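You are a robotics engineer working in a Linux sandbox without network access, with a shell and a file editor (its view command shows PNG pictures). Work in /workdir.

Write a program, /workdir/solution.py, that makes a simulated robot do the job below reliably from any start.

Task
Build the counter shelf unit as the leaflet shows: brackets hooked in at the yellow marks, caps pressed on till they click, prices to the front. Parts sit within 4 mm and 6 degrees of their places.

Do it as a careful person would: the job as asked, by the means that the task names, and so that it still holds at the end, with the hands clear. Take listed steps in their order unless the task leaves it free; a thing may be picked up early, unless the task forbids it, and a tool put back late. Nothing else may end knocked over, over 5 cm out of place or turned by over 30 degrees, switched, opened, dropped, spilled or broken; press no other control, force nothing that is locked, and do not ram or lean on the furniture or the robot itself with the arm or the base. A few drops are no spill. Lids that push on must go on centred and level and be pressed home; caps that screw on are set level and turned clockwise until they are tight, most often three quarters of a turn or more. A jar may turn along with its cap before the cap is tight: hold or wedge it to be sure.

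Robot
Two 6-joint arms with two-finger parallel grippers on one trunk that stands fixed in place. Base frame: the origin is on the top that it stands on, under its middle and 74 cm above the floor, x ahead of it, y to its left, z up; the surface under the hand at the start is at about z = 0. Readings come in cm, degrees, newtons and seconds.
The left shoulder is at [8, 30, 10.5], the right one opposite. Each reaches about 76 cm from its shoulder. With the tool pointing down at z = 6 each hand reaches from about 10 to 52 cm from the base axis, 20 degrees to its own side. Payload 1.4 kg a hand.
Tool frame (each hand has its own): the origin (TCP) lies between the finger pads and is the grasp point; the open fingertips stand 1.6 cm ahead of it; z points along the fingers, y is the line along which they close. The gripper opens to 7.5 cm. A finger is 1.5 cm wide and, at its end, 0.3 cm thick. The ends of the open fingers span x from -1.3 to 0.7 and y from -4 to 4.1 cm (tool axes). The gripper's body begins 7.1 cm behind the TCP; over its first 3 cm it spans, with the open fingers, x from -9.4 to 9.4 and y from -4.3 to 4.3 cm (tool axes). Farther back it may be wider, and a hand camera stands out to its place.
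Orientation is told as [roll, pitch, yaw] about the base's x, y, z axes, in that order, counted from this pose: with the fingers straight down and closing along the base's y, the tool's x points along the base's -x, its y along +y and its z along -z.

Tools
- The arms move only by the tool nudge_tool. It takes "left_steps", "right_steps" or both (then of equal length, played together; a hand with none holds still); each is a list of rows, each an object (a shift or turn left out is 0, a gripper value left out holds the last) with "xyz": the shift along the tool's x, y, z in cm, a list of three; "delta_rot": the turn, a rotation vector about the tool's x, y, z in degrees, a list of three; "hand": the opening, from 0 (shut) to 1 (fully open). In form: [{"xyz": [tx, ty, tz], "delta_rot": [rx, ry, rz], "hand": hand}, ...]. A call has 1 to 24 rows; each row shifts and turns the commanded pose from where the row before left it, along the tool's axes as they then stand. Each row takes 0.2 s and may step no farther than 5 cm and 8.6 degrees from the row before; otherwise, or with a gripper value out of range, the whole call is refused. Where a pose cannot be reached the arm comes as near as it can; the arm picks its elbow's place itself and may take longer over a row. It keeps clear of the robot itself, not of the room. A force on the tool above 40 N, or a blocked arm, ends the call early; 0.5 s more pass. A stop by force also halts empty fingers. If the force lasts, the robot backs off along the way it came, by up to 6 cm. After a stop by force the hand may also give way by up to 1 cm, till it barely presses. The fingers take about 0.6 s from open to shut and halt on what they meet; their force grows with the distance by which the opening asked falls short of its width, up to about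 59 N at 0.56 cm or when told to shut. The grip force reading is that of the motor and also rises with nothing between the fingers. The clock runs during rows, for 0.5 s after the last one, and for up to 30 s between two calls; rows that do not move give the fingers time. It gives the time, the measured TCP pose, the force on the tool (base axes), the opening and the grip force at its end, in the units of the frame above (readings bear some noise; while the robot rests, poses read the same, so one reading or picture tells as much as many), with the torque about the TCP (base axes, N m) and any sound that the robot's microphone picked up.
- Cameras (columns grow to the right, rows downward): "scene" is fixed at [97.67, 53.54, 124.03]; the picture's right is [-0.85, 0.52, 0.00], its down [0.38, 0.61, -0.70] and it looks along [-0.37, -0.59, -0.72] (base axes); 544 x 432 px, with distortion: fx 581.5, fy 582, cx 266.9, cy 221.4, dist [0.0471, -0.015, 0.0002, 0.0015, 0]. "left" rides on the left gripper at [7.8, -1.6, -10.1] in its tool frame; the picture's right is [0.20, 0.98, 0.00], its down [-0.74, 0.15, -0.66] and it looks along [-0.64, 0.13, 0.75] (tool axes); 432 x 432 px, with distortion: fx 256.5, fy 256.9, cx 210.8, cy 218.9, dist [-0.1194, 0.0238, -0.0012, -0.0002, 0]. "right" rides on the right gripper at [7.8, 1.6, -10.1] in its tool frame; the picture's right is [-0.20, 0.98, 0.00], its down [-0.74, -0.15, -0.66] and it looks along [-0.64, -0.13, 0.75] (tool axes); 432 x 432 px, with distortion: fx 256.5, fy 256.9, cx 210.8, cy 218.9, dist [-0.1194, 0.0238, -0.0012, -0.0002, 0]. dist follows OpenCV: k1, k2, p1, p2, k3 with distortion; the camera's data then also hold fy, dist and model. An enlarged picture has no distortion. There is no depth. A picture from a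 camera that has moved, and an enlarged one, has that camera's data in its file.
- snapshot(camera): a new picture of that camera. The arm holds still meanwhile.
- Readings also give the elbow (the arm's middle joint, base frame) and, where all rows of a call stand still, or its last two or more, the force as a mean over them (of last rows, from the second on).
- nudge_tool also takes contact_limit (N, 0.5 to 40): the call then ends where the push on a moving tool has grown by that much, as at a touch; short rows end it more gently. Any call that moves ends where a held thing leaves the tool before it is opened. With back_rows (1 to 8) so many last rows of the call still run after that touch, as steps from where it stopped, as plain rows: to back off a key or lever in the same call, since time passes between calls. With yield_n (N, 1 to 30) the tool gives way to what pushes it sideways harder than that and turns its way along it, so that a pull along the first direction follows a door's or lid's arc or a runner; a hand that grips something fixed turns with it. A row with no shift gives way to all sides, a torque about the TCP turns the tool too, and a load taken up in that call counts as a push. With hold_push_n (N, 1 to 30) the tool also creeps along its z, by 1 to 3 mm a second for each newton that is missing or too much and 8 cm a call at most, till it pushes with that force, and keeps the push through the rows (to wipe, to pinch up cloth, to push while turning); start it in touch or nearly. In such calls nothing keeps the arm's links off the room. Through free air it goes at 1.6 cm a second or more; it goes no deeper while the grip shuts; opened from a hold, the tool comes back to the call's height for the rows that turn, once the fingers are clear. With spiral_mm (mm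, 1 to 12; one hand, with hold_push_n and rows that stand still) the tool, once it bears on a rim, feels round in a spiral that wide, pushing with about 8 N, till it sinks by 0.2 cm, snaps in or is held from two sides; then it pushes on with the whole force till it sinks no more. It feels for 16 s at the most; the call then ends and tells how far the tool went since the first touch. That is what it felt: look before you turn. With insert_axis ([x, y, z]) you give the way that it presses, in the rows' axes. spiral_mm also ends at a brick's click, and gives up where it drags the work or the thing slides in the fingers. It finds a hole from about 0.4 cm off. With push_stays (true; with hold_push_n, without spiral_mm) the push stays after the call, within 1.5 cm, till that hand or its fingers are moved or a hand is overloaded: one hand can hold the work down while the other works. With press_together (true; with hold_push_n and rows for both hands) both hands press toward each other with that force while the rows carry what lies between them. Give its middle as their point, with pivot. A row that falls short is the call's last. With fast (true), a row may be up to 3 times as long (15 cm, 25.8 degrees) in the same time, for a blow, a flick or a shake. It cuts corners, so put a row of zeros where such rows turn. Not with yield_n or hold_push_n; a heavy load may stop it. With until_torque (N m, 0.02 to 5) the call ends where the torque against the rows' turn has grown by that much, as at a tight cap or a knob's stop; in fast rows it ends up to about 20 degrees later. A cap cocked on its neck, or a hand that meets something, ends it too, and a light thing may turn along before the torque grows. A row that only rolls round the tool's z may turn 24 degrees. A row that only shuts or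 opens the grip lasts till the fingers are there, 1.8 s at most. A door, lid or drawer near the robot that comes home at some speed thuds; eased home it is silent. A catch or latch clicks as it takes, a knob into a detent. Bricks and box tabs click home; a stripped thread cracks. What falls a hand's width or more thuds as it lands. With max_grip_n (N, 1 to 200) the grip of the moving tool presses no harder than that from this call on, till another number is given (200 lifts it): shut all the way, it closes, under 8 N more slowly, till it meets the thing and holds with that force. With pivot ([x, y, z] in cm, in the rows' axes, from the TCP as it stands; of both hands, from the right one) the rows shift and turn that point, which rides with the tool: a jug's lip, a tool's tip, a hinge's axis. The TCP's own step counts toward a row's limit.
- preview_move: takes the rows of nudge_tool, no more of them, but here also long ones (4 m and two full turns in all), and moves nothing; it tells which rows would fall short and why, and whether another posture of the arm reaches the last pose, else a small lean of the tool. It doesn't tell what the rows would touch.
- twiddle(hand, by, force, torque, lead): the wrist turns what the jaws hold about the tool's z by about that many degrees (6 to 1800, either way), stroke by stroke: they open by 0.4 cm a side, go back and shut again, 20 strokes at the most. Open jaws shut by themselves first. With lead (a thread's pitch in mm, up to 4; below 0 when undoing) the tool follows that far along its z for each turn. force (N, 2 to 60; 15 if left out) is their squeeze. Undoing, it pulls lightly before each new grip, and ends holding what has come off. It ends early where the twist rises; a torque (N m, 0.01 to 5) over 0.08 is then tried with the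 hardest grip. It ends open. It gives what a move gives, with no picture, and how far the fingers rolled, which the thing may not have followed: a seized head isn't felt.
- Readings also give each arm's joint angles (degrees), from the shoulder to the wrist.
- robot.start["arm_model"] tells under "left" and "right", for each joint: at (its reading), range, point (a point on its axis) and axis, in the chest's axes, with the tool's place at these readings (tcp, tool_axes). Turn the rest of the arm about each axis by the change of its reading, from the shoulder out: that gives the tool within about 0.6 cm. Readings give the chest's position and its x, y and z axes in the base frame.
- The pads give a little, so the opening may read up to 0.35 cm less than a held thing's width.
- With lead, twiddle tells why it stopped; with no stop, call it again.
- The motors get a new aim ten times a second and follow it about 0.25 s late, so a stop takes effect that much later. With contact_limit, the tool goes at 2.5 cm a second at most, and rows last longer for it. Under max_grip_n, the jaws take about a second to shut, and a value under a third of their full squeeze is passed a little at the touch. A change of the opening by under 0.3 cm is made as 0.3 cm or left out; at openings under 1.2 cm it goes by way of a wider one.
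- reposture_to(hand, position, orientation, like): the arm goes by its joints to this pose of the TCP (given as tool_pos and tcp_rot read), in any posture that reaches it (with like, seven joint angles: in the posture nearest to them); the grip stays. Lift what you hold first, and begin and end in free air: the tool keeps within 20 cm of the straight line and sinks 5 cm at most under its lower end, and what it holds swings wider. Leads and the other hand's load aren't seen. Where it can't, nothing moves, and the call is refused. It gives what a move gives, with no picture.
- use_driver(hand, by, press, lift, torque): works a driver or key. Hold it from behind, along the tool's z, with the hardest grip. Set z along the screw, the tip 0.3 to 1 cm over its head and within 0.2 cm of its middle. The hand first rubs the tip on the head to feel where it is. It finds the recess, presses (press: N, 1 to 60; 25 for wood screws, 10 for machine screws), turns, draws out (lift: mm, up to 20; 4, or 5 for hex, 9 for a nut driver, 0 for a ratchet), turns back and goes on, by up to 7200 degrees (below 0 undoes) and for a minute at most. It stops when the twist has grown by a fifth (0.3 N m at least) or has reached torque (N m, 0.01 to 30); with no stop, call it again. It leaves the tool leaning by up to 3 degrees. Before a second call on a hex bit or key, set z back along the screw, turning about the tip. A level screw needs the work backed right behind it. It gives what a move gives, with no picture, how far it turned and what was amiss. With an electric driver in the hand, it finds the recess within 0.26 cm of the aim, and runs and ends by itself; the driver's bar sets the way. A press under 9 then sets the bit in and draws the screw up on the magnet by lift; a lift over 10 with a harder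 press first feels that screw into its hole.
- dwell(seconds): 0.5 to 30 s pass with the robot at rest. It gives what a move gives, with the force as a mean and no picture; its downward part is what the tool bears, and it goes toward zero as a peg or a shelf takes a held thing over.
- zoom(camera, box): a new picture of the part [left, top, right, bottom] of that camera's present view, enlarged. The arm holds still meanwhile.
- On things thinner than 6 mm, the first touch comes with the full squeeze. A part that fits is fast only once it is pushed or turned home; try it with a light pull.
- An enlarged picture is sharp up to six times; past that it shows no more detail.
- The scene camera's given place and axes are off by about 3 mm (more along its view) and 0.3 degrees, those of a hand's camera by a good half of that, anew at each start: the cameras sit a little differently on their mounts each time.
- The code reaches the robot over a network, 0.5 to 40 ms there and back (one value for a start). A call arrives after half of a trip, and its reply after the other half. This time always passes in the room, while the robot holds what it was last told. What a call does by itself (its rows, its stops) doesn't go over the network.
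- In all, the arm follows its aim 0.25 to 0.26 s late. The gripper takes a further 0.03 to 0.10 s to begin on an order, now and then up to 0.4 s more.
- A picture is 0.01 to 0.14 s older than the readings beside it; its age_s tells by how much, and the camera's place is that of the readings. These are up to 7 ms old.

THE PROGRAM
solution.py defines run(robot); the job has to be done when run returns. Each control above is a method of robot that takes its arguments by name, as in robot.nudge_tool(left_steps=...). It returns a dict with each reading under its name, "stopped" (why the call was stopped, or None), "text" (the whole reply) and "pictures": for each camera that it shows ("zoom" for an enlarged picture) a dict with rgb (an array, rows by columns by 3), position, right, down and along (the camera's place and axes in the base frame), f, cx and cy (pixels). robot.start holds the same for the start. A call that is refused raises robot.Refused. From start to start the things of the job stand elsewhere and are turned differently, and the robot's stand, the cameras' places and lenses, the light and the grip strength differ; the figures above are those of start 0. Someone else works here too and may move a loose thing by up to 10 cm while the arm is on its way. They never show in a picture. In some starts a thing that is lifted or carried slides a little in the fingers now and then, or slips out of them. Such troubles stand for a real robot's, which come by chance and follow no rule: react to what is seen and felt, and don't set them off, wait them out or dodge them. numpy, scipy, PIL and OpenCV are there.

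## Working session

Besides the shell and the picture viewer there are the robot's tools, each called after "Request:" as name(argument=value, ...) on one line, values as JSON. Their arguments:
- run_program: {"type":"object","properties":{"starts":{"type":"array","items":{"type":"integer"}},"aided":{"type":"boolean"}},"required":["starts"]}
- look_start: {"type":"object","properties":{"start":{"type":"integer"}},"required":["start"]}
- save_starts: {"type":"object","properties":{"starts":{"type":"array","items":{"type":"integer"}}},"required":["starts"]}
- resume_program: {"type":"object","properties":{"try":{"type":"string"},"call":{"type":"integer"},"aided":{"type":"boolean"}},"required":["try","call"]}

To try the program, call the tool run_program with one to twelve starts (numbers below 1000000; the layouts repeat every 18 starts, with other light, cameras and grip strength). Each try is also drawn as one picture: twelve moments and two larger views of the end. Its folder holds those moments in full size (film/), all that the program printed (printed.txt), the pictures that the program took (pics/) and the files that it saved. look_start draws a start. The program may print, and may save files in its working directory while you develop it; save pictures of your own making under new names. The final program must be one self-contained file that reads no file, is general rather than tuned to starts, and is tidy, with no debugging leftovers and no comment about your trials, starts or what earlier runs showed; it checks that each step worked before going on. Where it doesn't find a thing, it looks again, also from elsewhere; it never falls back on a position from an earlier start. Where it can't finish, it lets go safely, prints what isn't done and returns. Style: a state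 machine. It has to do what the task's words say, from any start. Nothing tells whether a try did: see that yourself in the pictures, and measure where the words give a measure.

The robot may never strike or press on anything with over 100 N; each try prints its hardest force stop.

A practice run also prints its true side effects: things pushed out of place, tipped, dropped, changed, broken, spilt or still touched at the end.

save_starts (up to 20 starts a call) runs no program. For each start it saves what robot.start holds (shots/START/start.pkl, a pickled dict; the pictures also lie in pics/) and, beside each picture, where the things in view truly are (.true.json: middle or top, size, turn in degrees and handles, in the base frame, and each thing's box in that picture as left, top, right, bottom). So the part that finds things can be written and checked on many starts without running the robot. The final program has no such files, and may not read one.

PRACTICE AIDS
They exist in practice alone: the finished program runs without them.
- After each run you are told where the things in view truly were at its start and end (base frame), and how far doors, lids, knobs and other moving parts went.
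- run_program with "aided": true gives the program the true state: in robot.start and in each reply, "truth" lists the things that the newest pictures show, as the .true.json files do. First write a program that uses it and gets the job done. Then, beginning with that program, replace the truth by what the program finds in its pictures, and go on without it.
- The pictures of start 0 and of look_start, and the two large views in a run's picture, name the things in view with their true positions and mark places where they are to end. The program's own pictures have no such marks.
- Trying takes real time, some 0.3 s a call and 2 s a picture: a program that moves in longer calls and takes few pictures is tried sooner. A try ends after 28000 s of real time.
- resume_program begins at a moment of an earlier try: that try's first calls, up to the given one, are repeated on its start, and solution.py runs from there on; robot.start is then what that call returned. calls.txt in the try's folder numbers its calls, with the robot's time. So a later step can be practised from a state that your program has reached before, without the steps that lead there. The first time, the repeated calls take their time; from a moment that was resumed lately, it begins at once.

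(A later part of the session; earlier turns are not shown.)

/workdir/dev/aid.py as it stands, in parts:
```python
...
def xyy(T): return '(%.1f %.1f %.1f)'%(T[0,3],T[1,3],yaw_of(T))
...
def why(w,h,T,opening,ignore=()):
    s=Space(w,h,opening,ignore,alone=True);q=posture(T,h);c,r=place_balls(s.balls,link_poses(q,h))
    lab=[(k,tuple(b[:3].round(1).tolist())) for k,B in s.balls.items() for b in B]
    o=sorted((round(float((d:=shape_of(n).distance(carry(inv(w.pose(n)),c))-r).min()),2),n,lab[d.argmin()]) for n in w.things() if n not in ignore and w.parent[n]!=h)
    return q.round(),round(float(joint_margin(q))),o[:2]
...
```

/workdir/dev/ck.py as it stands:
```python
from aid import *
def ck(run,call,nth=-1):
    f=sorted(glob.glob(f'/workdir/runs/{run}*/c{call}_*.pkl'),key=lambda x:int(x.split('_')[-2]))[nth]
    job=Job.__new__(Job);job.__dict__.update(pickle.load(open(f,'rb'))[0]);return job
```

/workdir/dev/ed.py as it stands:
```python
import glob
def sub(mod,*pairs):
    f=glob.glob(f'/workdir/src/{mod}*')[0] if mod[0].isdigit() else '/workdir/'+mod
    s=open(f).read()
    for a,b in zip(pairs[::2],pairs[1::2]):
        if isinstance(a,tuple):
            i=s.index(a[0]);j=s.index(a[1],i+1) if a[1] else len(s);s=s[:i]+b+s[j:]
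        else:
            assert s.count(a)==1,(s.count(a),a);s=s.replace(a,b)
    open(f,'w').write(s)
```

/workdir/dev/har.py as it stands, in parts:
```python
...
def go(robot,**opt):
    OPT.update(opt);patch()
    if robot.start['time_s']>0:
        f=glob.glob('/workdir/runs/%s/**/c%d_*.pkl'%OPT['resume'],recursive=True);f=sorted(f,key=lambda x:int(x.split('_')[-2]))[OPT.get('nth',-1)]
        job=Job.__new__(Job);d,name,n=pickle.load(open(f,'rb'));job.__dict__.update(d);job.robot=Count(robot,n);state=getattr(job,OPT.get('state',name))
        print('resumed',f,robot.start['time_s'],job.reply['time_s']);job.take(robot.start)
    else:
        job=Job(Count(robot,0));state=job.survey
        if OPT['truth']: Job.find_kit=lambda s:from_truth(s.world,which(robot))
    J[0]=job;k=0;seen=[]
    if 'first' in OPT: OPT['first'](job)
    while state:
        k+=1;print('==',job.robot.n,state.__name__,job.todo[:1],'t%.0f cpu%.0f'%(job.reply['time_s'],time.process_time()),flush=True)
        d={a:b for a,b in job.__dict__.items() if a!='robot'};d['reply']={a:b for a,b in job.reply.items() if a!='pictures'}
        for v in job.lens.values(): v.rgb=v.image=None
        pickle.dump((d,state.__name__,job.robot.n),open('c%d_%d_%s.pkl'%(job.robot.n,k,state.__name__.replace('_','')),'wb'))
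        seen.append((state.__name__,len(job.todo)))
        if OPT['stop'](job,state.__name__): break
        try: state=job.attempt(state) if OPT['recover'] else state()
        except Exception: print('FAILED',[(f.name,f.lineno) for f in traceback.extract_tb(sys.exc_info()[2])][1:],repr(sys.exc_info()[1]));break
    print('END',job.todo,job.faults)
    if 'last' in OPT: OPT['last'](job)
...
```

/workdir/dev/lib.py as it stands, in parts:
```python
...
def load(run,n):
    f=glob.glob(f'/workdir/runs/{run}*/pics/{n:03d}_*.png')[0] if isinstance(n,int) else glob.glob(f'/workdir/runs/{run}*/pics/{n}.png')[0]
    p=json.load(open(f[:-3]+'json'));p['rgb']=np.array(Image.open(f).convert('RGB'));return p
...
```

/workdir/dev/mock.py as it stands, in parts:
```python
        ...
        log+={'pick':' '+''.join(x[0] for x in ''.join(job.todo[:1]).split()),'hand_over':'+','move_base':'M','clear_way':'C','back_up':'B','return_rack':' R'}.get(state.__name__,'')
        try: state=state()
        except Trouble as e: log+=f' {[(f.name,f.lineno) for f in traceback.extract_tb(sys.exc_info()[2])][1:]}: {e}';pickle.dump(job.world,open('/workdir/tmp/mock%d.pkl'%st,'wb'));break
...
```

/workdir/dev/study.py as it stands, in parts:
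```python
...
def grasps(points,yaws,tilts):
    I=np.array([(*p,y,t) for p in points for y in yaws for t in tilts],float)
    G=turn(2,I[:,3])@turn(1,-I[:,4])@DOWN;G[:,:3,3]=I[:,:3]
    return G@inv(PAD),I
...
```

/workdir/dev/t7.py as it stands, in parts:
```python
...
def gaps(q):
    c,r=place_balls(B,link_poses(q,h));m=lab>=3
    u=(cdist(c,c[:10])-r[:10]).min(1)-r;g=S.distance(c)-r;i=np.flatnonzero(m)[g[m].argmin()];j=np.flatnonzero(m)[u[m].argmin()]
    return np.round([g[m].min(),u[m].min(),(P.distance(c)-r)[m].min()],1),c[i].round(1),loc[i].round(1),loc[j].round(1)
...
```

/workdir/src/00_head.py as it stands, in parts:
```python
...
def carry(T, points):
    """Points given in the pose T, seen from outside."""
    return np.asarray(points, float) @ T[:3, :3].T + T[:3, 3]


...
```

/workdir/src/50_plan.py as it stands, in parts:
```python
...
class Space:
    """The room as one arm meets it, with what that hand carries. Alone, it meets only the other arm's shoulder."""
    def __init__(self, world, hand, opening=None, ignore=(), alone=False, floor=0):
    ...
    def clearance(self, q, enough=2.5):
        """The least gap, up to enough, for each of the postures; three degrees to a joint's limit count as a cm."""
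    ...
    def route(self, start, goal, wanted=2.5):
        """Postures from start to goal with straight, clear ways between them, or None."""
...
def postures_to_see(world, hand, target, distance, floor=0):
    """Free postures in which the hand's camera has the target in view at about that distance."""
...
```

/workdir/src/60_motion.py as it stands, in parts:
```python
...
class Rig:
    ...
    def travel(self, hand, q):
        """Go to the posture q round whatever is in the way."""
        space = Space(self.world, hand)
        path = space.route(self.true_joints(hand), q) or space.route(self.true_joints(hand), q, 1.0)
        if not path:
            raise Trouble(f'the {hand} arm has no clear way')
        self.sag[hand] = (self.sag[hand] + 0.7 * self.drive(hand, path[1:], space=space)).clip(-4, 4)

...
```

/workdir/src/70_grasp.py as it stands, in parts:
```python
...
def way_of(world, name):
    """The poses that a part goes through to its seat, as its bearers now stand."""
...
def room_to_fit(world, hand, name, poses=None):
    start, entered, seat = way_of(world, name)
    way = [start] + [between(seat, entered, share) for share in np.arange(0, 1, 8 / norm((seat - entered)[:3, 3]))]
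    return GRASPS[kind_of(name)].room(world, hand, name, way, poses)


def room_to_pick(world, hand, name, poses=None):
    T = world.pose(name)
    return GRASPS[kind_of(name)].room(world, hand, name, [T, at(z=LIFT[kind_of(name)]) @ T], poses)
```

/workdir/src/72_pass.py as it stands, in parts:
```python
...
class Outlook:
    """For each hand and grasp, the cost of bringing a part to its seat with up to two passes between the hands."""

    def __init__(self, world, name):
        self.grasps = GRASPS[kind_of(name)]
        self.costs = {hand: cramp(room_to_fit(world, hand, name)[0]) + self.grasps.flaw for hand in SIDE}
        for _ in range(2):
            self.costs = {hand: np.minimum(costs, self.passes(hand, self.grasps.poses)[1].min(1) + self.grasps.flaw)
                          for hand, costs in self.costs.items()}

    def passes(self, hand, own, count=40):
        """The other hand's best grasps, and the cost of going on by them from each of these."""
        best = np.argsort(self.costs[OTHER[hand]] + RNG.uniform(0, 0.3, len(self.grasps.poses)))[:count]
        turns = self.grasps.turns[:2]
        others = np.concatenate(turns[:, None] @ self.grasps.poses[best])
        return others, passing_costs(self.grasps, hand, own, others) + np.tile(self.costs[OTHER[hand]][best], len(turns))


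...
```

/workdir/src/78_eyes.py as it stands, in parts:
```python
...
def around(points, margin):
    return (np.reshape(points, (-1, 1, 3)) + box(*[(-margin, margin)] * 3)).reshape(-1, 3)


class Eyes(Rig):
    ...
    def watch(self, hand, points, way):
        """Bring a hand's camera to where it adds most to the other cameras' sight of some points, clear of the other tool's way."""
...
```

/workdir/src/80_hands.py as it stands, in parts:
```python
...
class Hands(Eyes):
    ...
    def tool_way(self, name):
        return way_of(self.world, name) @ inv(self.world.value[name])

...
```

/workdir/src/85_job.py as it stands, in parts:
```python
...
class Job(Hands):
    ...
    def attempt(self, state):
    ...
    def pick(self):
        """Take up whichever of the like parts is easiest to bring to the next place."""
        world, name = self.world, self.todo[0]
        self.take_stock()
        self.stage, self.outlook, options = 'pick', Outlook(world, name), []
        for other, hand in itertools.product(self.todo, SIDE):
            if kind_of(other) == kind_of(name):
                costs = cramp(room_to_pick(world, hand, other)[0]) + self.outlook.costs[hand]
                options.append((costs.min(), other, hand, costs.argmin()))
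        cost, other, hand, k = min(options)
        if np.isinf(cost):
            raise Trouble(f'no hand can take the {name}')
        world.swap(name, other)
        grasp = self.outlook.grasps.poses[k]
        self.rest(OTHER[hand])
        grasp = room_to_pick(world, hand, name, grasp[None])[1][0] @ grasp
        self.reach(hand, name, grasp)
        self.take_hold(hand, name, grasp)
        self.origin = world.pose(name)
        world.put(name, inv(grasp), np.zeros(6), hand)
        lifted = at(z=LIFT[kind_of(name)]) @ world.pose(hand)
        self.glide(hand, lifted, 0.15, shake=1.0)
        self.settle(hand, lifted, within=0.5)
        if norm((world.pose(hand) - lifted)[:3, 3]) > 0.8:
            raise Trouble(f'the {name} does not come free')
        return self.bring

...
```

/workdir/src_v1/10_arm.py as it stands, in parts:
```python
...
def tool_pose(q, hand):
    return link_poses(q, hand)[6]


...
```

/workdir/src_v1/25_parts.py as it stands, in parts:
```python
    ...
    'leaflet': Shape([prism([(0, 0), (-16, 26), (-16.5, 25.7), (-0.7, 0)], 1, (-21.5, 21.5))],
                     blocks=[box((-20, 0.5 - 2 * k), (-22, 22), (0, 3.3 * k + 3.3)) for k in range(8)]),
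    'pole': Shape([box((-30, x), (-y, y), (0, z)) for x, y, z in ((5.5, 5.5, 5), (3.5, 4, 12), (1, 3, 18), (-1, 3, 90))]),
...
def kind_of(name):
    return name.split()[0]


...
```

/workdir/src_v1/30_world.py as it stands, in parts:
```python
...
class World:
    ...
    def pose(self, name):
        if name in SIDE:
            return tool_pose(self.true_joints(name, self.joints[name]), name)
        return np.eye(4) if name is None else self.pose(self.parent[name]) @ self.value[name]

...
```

```bash
cd /workdir && python - <<'E'
import sys;sys.path.insert(0,'/workdir/dev')
from ed import sub
sub('50',"count = 30000","count = 80000","(-0.4, -0.5, 1), (0.4, -0.1, 1)","(-0.5, -0.5, 1), (0.5, -0.1, 1)","RNG.uniform(0.7, 1.2, (count, 1)) * distance","RNG.uniform(*distances, (count, 1))",
"target, distance, floor","target, distances, floor","at about that distance","between these distances")
sub('78',"middle, 50, floor=32","middle, (35, 60), floor=32","points.mean(0), 30)","points.mean(0), (14, 36))",
"        self.travel(hand, min(options[gaps >= gaps.max()][:100], key=haze))\n","""        for q in sorted(options[gaps > max(gaps.max() - 0.5, 1.2)][:100], key=haze)[:3]:
            with contextlib.suppress(Trouble):
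                self.travel(hand, q)
                break
""")
sub('85',".mean(0), 42)",".mean(0), (30, 50))")
E
cd dev; cat > t12.py <<'E'
from ck import *
for c in (144,210,249,304,388,445,503,661,716,760,918,988):
    j=ck('043_start19',c);w=j.world;n=j.todo[0];h=w.parent[n];o=OTHER[h]
    P=around(carry(way_of(w,n)[0],MATES[kind_of(n)]),.7)
    def tr(hand,q): s=Space(w,hand);print(q.round(),s.clearance(q),(tool_pose(q,hand)@HAND_CAMERA[hand])[:3,3]-P.mean(0),s.route(w.joints[hand],q) is not None,end=' ')
    j.travel=tr
    t=time.time();print(n,o,len(postures_to_see(w,o,P.mean(0),(14,36))),end=' ');j.watch(o,P,j.tool_way(n));print('%.1f'%(time.time()-t))
E
python t12.py & python mock.py 1 9; wait
```

```text
upright 1 right 7 [ 18.  -7. 124.  71. -20.   8.] [2.5] [-0.87 -9.75 14.59] True 0.4
upright 2 right 27 [ 50.   9.  99.  64. -30.  51.] [2.5] [ -1.25 -12.    20.4 ] True 0.3
panel 1 left 7 [-30. -43. 106.  63.  35.  28.] [2.5] [-0.52 26.6   0.89] True 0.3
panel 2 left 5 [-67. -45. 100.  55.  21. -56.] [2.5] [-16.69  19.74  12.51] True 0.7
cap 1 left 76 [-53. -12.  96.  28.  52.  79.] [2.5] [15.71 13.12  5.31] True 0.5
cap 2 left 5 [ -4. -24. 111.  76.  68.  21.] [2.5] [-1.27 14.55 -1.64] True 0.3
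bracket 1 right 12 [ 14. -26. 124.  68. -27.  94.] [2.5] [ 5.51  0.3  20.12] True 0.4
bracket 2 right 16 [ 30.  -0. 113.  51. -43.  -6.] [2.5] [  3.03 -26.71   8.52] True 0.3
shelf 1 right 21 [  7. -11. 117.  75. -66. -11.] [2.5] [ -6.4  -22.03  12.4 ] True 0.4
rail 1 right 27 [ 21. -38. 121.  67. -16.  -8.] [2.5] [-15.35 -25.05   8.6 ] True 0.4
shelf 2 right 42 [ 50. -25.  95.  58. -15.  56.] [2.5] [-14.07  -8.01  13.16] True 0.4
rail 2 left 48 [-19. -33. 113.  43.  57. -21.] [2.5] [-13.55  19.65   5.06] True 0.4
1 CCMMB u1 u2 p1 p2 p3 c1 c2 b1+ b2+ s1+ r1 b3 b4+ s2+ r2+ R R [] | 864 s, 312 pics, cpu 76
9 CCMMBB u1 u2 p1 p2 p3 c1 c2 b1+ b2+ s1+ r1 b3 b4+ s2 [('pick', 130)]: no hand can take the shelf 2 [] | 774 s, 271 pics, cpu 56
```

```bash
cd /workdir && python - <<'E'
import sys;sys.path.insert(0,'/workdir/dev')
from ed import sub
sub('50',"distances, floor=0","distances, room=3.3, floor=0","gaps.max() - 0.7, 3)","gaps.max() - 0.7, room)","[:300]]","[:600]]")
sub('78',"(14, 36))","(14, 36), 2)")
E
cd dev; python t12.py | cut -c1-110 > /tmp/m1 & cat > t13.py <<'E'
from ck import *
import lib
w=pickle.load(open('/workdir/tmp/mock9.pkl','rb'));n='shelf 2';G=GRASPS['shelf'];print(xyy(w.pose('base')),xyy(w.pose(n)))
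for C in ({1:1.4,2:.8,3:.3},{}):
  lib.CORNERS=C
  for h in SIDE:
    r,tw=room_to_fit(w,h,n)
    for k in np.argsort(-r)[:2]: print('fit',h,G.rows[k][[1,4,5]],'%.2f'%r[k],why(w,h,way_of(w,n)[-1]@tw[k]@G.poses[k],1.5,[n,'mount '+h]))
    r,tw=room_to_pick(w,h,n);print('pick',h,(r>.1).sum(),r.max())
E
python t13.py; wait; cat /tmp/m1
```

```text
(18.0 0.0 0.0) (36.5 -56.7 90.0)
fit right [-6. 90. 35.] 2.50 (array([ 45.,  -7.,  84.,  76., -24., -39.]), 12, [(4.21, 'leaflet', (1, (0.0, 0.0, 0.0))), (4.64, 'bracket 3', (6, (0.0, -1.4, -1.8)))])
fit right [ 6. 90. 35.] 2.50 (array([ 60.,  13.,  64.,  72., -17., -26.]), 16, [(4.52, 'leaflet', (1, (0.0, 0.0, 0.0))), (4.84, 'bracket 4', (6, (-0.2, -0.9, 1.3)))])
pick right 25 0.8303710398598962
fit left [  8. 270.  50.] 2.50 (array([-33., -19., 100.,  66.,  40.,  44.]), 22, [(2.65, 'bracket 4', (6, (0.2, 1.2, -0.5))), (6.08, 'cap 2', (6, (-0.4, -3.4, -7.6)))])
fit left [  8. 270.  55.] 2.50 (array([-30., -22., 105.,  61.,  45.,  44.]), 27, [(2.54, 'bracket 4', (6, (0.2, 1.2, -0.5))), (6.07, 'cap 2', (6, (-0.4, -3.4, -7.6)))])
pick left 0 -2.7464049627362535
fit right [-6. 90. 35.] 2.50 (array([ 45.,  -7.,  84.,  76., -24., -39.]), 12, [(4.21, 'leaflet', (1, (0.0, 0.0, 0.0))), (4.64, 'bracket 3', (6, (0.0, -1.4, -1.8)))])
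fit right [-6. 90. 45.] 2.50 (array([ 40., -14.,  95.,  67., -33., -40.]), 21, [(3.0, 'leaflet', (1, (0.0, 0.0, 18.3))), (4.18, 'bracket 3', (6, (0.0, -1.4, -1.8)))])
pick right 97 1.9268634701486453
fit left [  8. 270.  50.] 2.50 (array([-33., -19., 100.,  66.,  40.,  44.]), 22, [(2.65, 'bracket 4', (6, (0.2, 1.2, -0.5))), (6.08, 'cap 2', (6, (-0.4, -3.4, -7.6)))])
fit left [  8. 270.  55.] 2.50 (array([-30., -22., 105.,  61.,  45.,  44.]), 27, [(2.54, 'bracket 4', (6, (0.2, 1.2, -0.5))), (6.07, 'cap 2', (6, (-0.4, -3.4, -7.6)))])
pick left 0 -2.7464049627362535
upright 1 right 8 [ 22.  -9. 122.  75. -16.   1.] [2.5] [ -1.38 -11.08  15.41] True 0.5
upright 2 right 38 [ 81. -13. 118.  40.  -2.   7.] [2.5] [ -9.12 -20.2   12.06] True 0.8
panel 1 left 16 [-84. -49. 115.  66. -14. -96.] [2.5] [-16.03  13.86   6.9 ] True 0.9
panel 2 left 14 [-77. -50. 112.  61.  -1. -99.] [2.5] [-15.83  14.26  12.04] True 1.0
cap 1 left 148 [-48. -27. 118.   8.  54.  85.] [2.5] [15.93 17.22  6.08] True 0.6
cap 2 left 2 [  1. -46. 119.  67.  76.  68.] [2.5] [ 3.86 16.64 -5.19] True 0.4
bracket 1 right 27 [ 14. -27. 127.  61. -30.  89.] [2.5] [ 4.39  0.26 20.1 ] True 0.5
bracket 2 right 26 [ 29.  -1. 120.  44. -68. -25.] [2.5] [  3.27 -26.7    4.55] True 0.5
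shelf 1 right 43 [ 34.  -2.  84.  70. -34.  90.] [2.5] [ 1.16 -1.28 29.14] True 0.6
rail 1 right 47 [ 14.  11. 131.  10. -76.  33.] [2.5] [ -3.34 -15.97   1.6 ] True 0.5
shelf 2 right 99 [ 45. -29.  91.  73. -25.  55.] [2.5] [-17.02 -12.67  15.85] True 0.6
rail 2 left 74 [-11.  -2.  77.  66.  67. -90.] [2.5] [ 0.79 16.03 25.39] True 0.6
```

```bash
cd /workdir && python - <<'E'
import sys;sys.path.insert(0,'/workdir/dev')
from ed import sub
sub('25',"box((-20, 0.5 - 2 * k), (-22, 22), (0, 3.3 * k + 3.3)) for k in range(8)","box((-20, -k), (-22, 22), (0, 1.65 * k + 1.65)) for k in range(16)")
sub('72',"def __init__(self, world, name):","def __init__(self, world, name, breadth):","self.passes(hand, self.grasps.poses)[1]","self.passes(hand, self.grasps.poses, breadth)[1]","own, count=40)","own, count)")
sub('85',"Outlook(world, name)","Outlook(world, name, 50 * min(self.visits['pick'], 4))")
sub('dev/mock.py',"try: state=state()","try: state=job.attempt(state)")
E
./sol "resume=('043_start36',239),stop=lambda j,s:s=='pick' and j.todo[0]=='panel 3'"
```

```text
(no output)
```

Request:
resume_program(try="043_start36", call=239, aided=true)

```text
start 36: the program ran to its end; ended at 350 s after 16 calls; force stops 0; side effects: su panel2 is still touched; picture: runs/048_start36/film.png
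truly, at the start (base frame, cm): shelf unit base middle [32.8, -36.5, 2.6], turned 90.0 degrees; slotted upright middle [43.5, -1.8, 13.9], turned 90.0 degrees; slotted upright middle [33.5, -1.8, 13.9], turned 90.0 degrees; back panel middle [41.5, -18.9, 3.9], turned 180.0 degrees; back panel middle [41.5, -15.6, 3.9], turned 180.0 degrees; back panel middle [41.5, -12.3, 3.9], turned 180.0 degrees; shelf bracket middle [50.9, -48.2, 3.5], turned 90.0 degrees; shelf bracket middle [50.9, -44.0, 3.5], turned 90.0 degrees; small shelf middle [41.5, -71.7, 2.3], turned 180.0 degrees; price rail middle [41.5, -9.0, 1.7], turned -180.0 degrees; shelf bracket middle [50.9, -39.8, 3.5], turned 90.0 degrees; shelf bracket middle [50.9, -35.6, 3.5], turned 90.0 degrees; small shelf middle [41.5, -59.3, 2.3], turned -180.0 degrees; price rail middle [41.5, -5.8, 1.7], turned -180.0 degrees; post cap middle [52.5, -31.6, 1.3], turned 1.0 degrees; post cap middle [47.6, -26.4, 1.3], turned -16.0 degrees
truly, at the end (base frame, cm): shelf unit base middle [19.7, -1.2, 2.6], turned 89.0 degrees; slotted upright middle [13.3, -12.1, 14.1], turned 89.0 degrees; slotted upright middle [13.6, 9.9, 14.1], turned 89.0 degrees; back panel middle [48.6, -18.4, 3.9], turned -179.0 degrees; back panel middle [48.5, -15.1, 3.9], turned -179.0 degrees; back panel middle [12.7, -1.2, 30.2], turned -91.0 degrees; shelf bracket middle [50.9, -48.2, 3.5], turned 90.0 degrees; shelf bracket middle [50.9, -44.0, 3.5], turned 90.0 degrees; small shelf middle [41.5, -71.7, 2.3], turned 180.0 degrees; price rail middle [48.4, -8.5, 1.7], turned -179.0 degrees; shelf bracket middle [50.9, -39.8, 3.5], turned 90.0 degrees; shelf bracket middle [50.9, -35.6, 3.5], turned 90.0 degrees; small shelf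 middle [41.5, -59.3, 2.3], turned -180.0 degrees; price rail middle [48.3, -5.3, 1.7], turned -179.0 degrees; post cap middle [52.5, -31.6, 1.3], turned 1.0 degrees; post cap middle [47.6, -26.4, 1.3], turned -16.0 degrees
```

```bash
cd /workdir && ./lg | cut -c1-130 | grep -v " gl "
```

```text
/workdir/runs/048_start36
resumed /workdir/runs/043_start36/c239_25_offer.pkl 328.2 328.2
== 239 offer ['panel 1'] t328 cpu1
  see 245 panel 1 96/94 moved -0.65 -0.04 -0.20 -0.20 0.36 -0.09
  see 254 panel 1 96/97 moved 0.04 0.06 0.06 -0.06 0.03 -0.05
== 254 enter ['panel 1'] t348 cpu4
FAILED [('attempt', 32), ('enter', 198), ('advance', 123), ('glide', 35), ('show', 41)] NameError("name 'hand' is not defined")
END ['panel 1', 'panel 2', 'panel 3', 'cap 1', 'cap 2', 'bracket 1', 'bracket 2', 'shelf 1', 'rail 1', 'bracket 3', 'bracket 4', '
```

```bash
cd /workdir && cat dev/har.py && cat sol && wc -l src/*.py
```

```text
# development harness: logging, checkpoints, resume
import lib
from aid import *
import traceback
OPT=dict(truth=False,stop=lambda job,state:False,fits=True,moves=True,recover=True)
class Count:
    def __init__(s,robot,n): s.__dict__.update(robot=robot,n=n,truth={})
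    def __getattr__(s,k):
        f=getattr(s.robot,k)
        if k in('start','Refused'): return f
        def g(**kw):
            s.n+=1;r=f(**kw)
            if k=='zoom': s.truth[s.n]=r.get('truth')
            extra=[l[:200] for l in r['text'].split('\n') if l and 'joints allow' not in l and 'stop' not in l[:8] and not l.startswith(('time_s','left_','right_','chest','truth','picture'))] if k not in('zoom','snapshot') else []
            if r['stopped'] or extra: print('  !',s.n,r['stopped'],extra)
            return r
        return g
J=[None]
def f2(v): return ' '.join('%.2f'%x for x in np.ravel(v))
def patch():
    fit0,rec0=lib.fit,lib.recognise;S=[]
    def fit(*a,**k): S.append(fit0(*a,**k));return S[-1]
    fs=lambda:' '.join('%.0f/%.0f'%tuple(100*x) if x[1] else '%.0f'%(100*x[0]) for x in S)
    def recognise(w,views,names,*a,**kw):
        S.clear();w0=copy.deepcopy(w);who=names[0] if len(names)==1 else views[0].camera;before=w.pose(who);ok=rec0(w,views,names,*a,**kw);n=J[0].robot.n
        if OPT.get('quiet') or not S: return ok
        if len(names)==1 or S and ((len(S)>1 and S[0][0]) or 0<S[0][0]<.8) or OPT.get('all'): print('  see',n,who,fs(),'moved '+f2(unscrew(inv(before)@w.pose(who))) if ok else 'FAILED')
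        if OPT['fits'] and (len(names)==1 or n<45): tile([overlay(w,v,kit(w),1.3) for v in views],3,'v%03d.jpg'%n)
        return ok
    lib.fit,lib.recognise=fit,recognise
    g0=Rig.glide
    def glide(s,hand,T,*a,**kw):
        r=g0(s,hand,T,*a,**kw);E=s.world.pose(hand)
        if OPT['moves'] and sys._getframe(1).f_code.co_name not in OPT.get('mute',('settle','slide','back_up','let_go','advance','seat')): print('   gl',s.robot.n,sys._getframe(1).f_code.co_name,hand[0],'err',f2((E-T)[:3,3]),'|',f2(T[:3,:3]@unscrew(inv(T)@E)[:3]),'F',wrench(s,hand)[:3].round(),'' if kw.get('push') is None else kw['push'][3:].round(1))
        if sys._getframe(1).f_code.co_name in('advance','seat'): show(s,sys._getframe(1).f_code.co_name[:3])
        return r
    f0=Hands.feel
    def feel(s,n,g,d,F,W): f0(s,n,g,d,F,W);show(s,'w%.2f'%W)
    Hands.feel=feel
    def show(s,lab):
            n=s.todo[0];print('   ',lab,s.robot.n,'F%.1f'%norm(s.push[hand][3:]),'part',f2(unscrew(inv(way_of(s.world,n)[-1])@s.world.pose(n))[[3,4,5]]),'|',' '.join('%.1f'%x for x in unscrew(inv(way_of(s.world,n)[-1])@s.world.pose(n))[:3]))
    Rig.glide=glide
    l0=Eyes.look
    def look(s,name,cameras,points=None,size=1.):
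        n=s.robot.n;w=copy.deepcopy(s.world);w.cov=w.cov.astype(np.float32);t=time.process_time()
        try: l0(s,name,cameras,points,size)
        finally: pickle.dump(dict(w=w,name=name,cameras=cameras,size=size,n=n,truth=[s.robot.truth.pop(k,None) for k in range(n+1,s.robot.n+1)],state=sys._getframe(1).f_code.co_name,cpu=time.process_time()-t),open('l%04d.pkl'%n,'wb'))
    Eyes.look=look
    p0=Rig.grip
    def grip(s,hand,o):
        p0(s,hand,o)
        if o==0: print('  grip',s.robot.n,hand,s.world.opening[hand],s.reply[hand+'_grasp_force'])
    Rig.grip=grip
    s0=Eyes.search
    def search(s,cam,members,*a):
        S.clear();r=s0(s,cam,members,*a);n=next(iter(members));print('  search',s.robot.n,cam,n,fs()[:60],xyy(s.world.pose(n)) if r else 'NONE');return r
    Eyes.search=search
    r0=Hands.reach
    def reach(s,hand,name,grasp,*a,**k):
        G=GRASPS[kind_of(name)];print('  reach',hand,name,G.rows[np.abs(G.poses-grasp).sum((1,2)).argmin()],posture(s.world.pose(name)@grasp,hand).round());return r0(s,hand,name,grasp,*a,**k)
    Hands.reach=reach
def key(reply): return 'st_%.1f_%s.pkl'%(reply['time_s'],'_'.join('%.0f'%v for v in reply['right_tool_pos']))
def go(robot,**opt):
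    OPT.update(opt);patch()
    if robot.start['time_s']>0:
        f=glob.glob('/workdir/runs/%s/**/c%d_*.pkl'%OPT['resume'],recursive=True);f=sorted(f,key=lambda x:int(x.split('_')[-2]))[OPT.get('nth',-1)]
        job=Job.__new__(Job);d,name,n=pickle.load(open(f,'rb'));job.__dict__.update(d);job.robot=Count(robot,n);state=getattr(job,OPT.get('state',name))
        print('resumed',f,robot.start['time_s'],job.reply['time_s']);job.take(robot.start)
    else:
        job=Job(Count(robot,0));state=job.survey
        if OPT['truth']: Job.find_kit=lambda s:from_truth(s.world,which(robot))
    J[0]=job;k=0;seen=[]
    if 'first' in OPT: OPT['first'](job)
    while state:
        k+=1;print('==',job.robot.n,state.__name__,job.todo[:1],'t%.0f cpu%.0f'%(job.reply['time_s'],time.process_time()),flush=True)
        d={a:b for a,b in job.__dict__.items() if a!='robot'};d['reply']={a:b for a,b in job.reply.items() if a!='pictures'}
        for v in job.lens.values(): v.rgb=v.image=None
        pickle.dump((d,state.__name__,job.robot.n),open('c%d_%d_%s.pkl'%(job.robot.n,k,state.__name__.replace('_','')),'wb'))
        seen.append((state.__name__,len(job.todo)))
        if OPT['stop'](job,state.__name__): break
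        try: state=job.attempt(state) if OPT['recover'] else state()
        except Exception: print('FAILED',[(f.name,f.lineno) for f in traceback.extract_tb(sys.exc_info()[2])][1:],repr(sys.exc_info()[1]));break
    print('END',job.todo,job.faults)
    if 'last' in OPT: OPT['last'](job)
import sys
#!/bin/bash
# usage: sol 'options' ['extra code']
cat > /workdir/solution.py <<F
import sys;sys.path.insert(0,'/workdir/dev')
from har import *
$2
def run(robot):
    sys.stdout=open('log.txt','w',1)
    go(robot,$1)
F
   90 src/00_head.py
  106 src/10_arm.py
   85 src/20_shape.py
   77 src/25_parts.py
  113 src/30_world.py
  141 src/40_vision.py
   88 src/45_search.py
  128 src/50_plan.py
  177 src/60_motion.py
  100 src/70_grasp.py
   57 src/72_pass.py
   50 src/75_site.py
  159 src/78_eyes.py
  137 src/80_hands.py
  332 src/85_job.py
 1840 total
```

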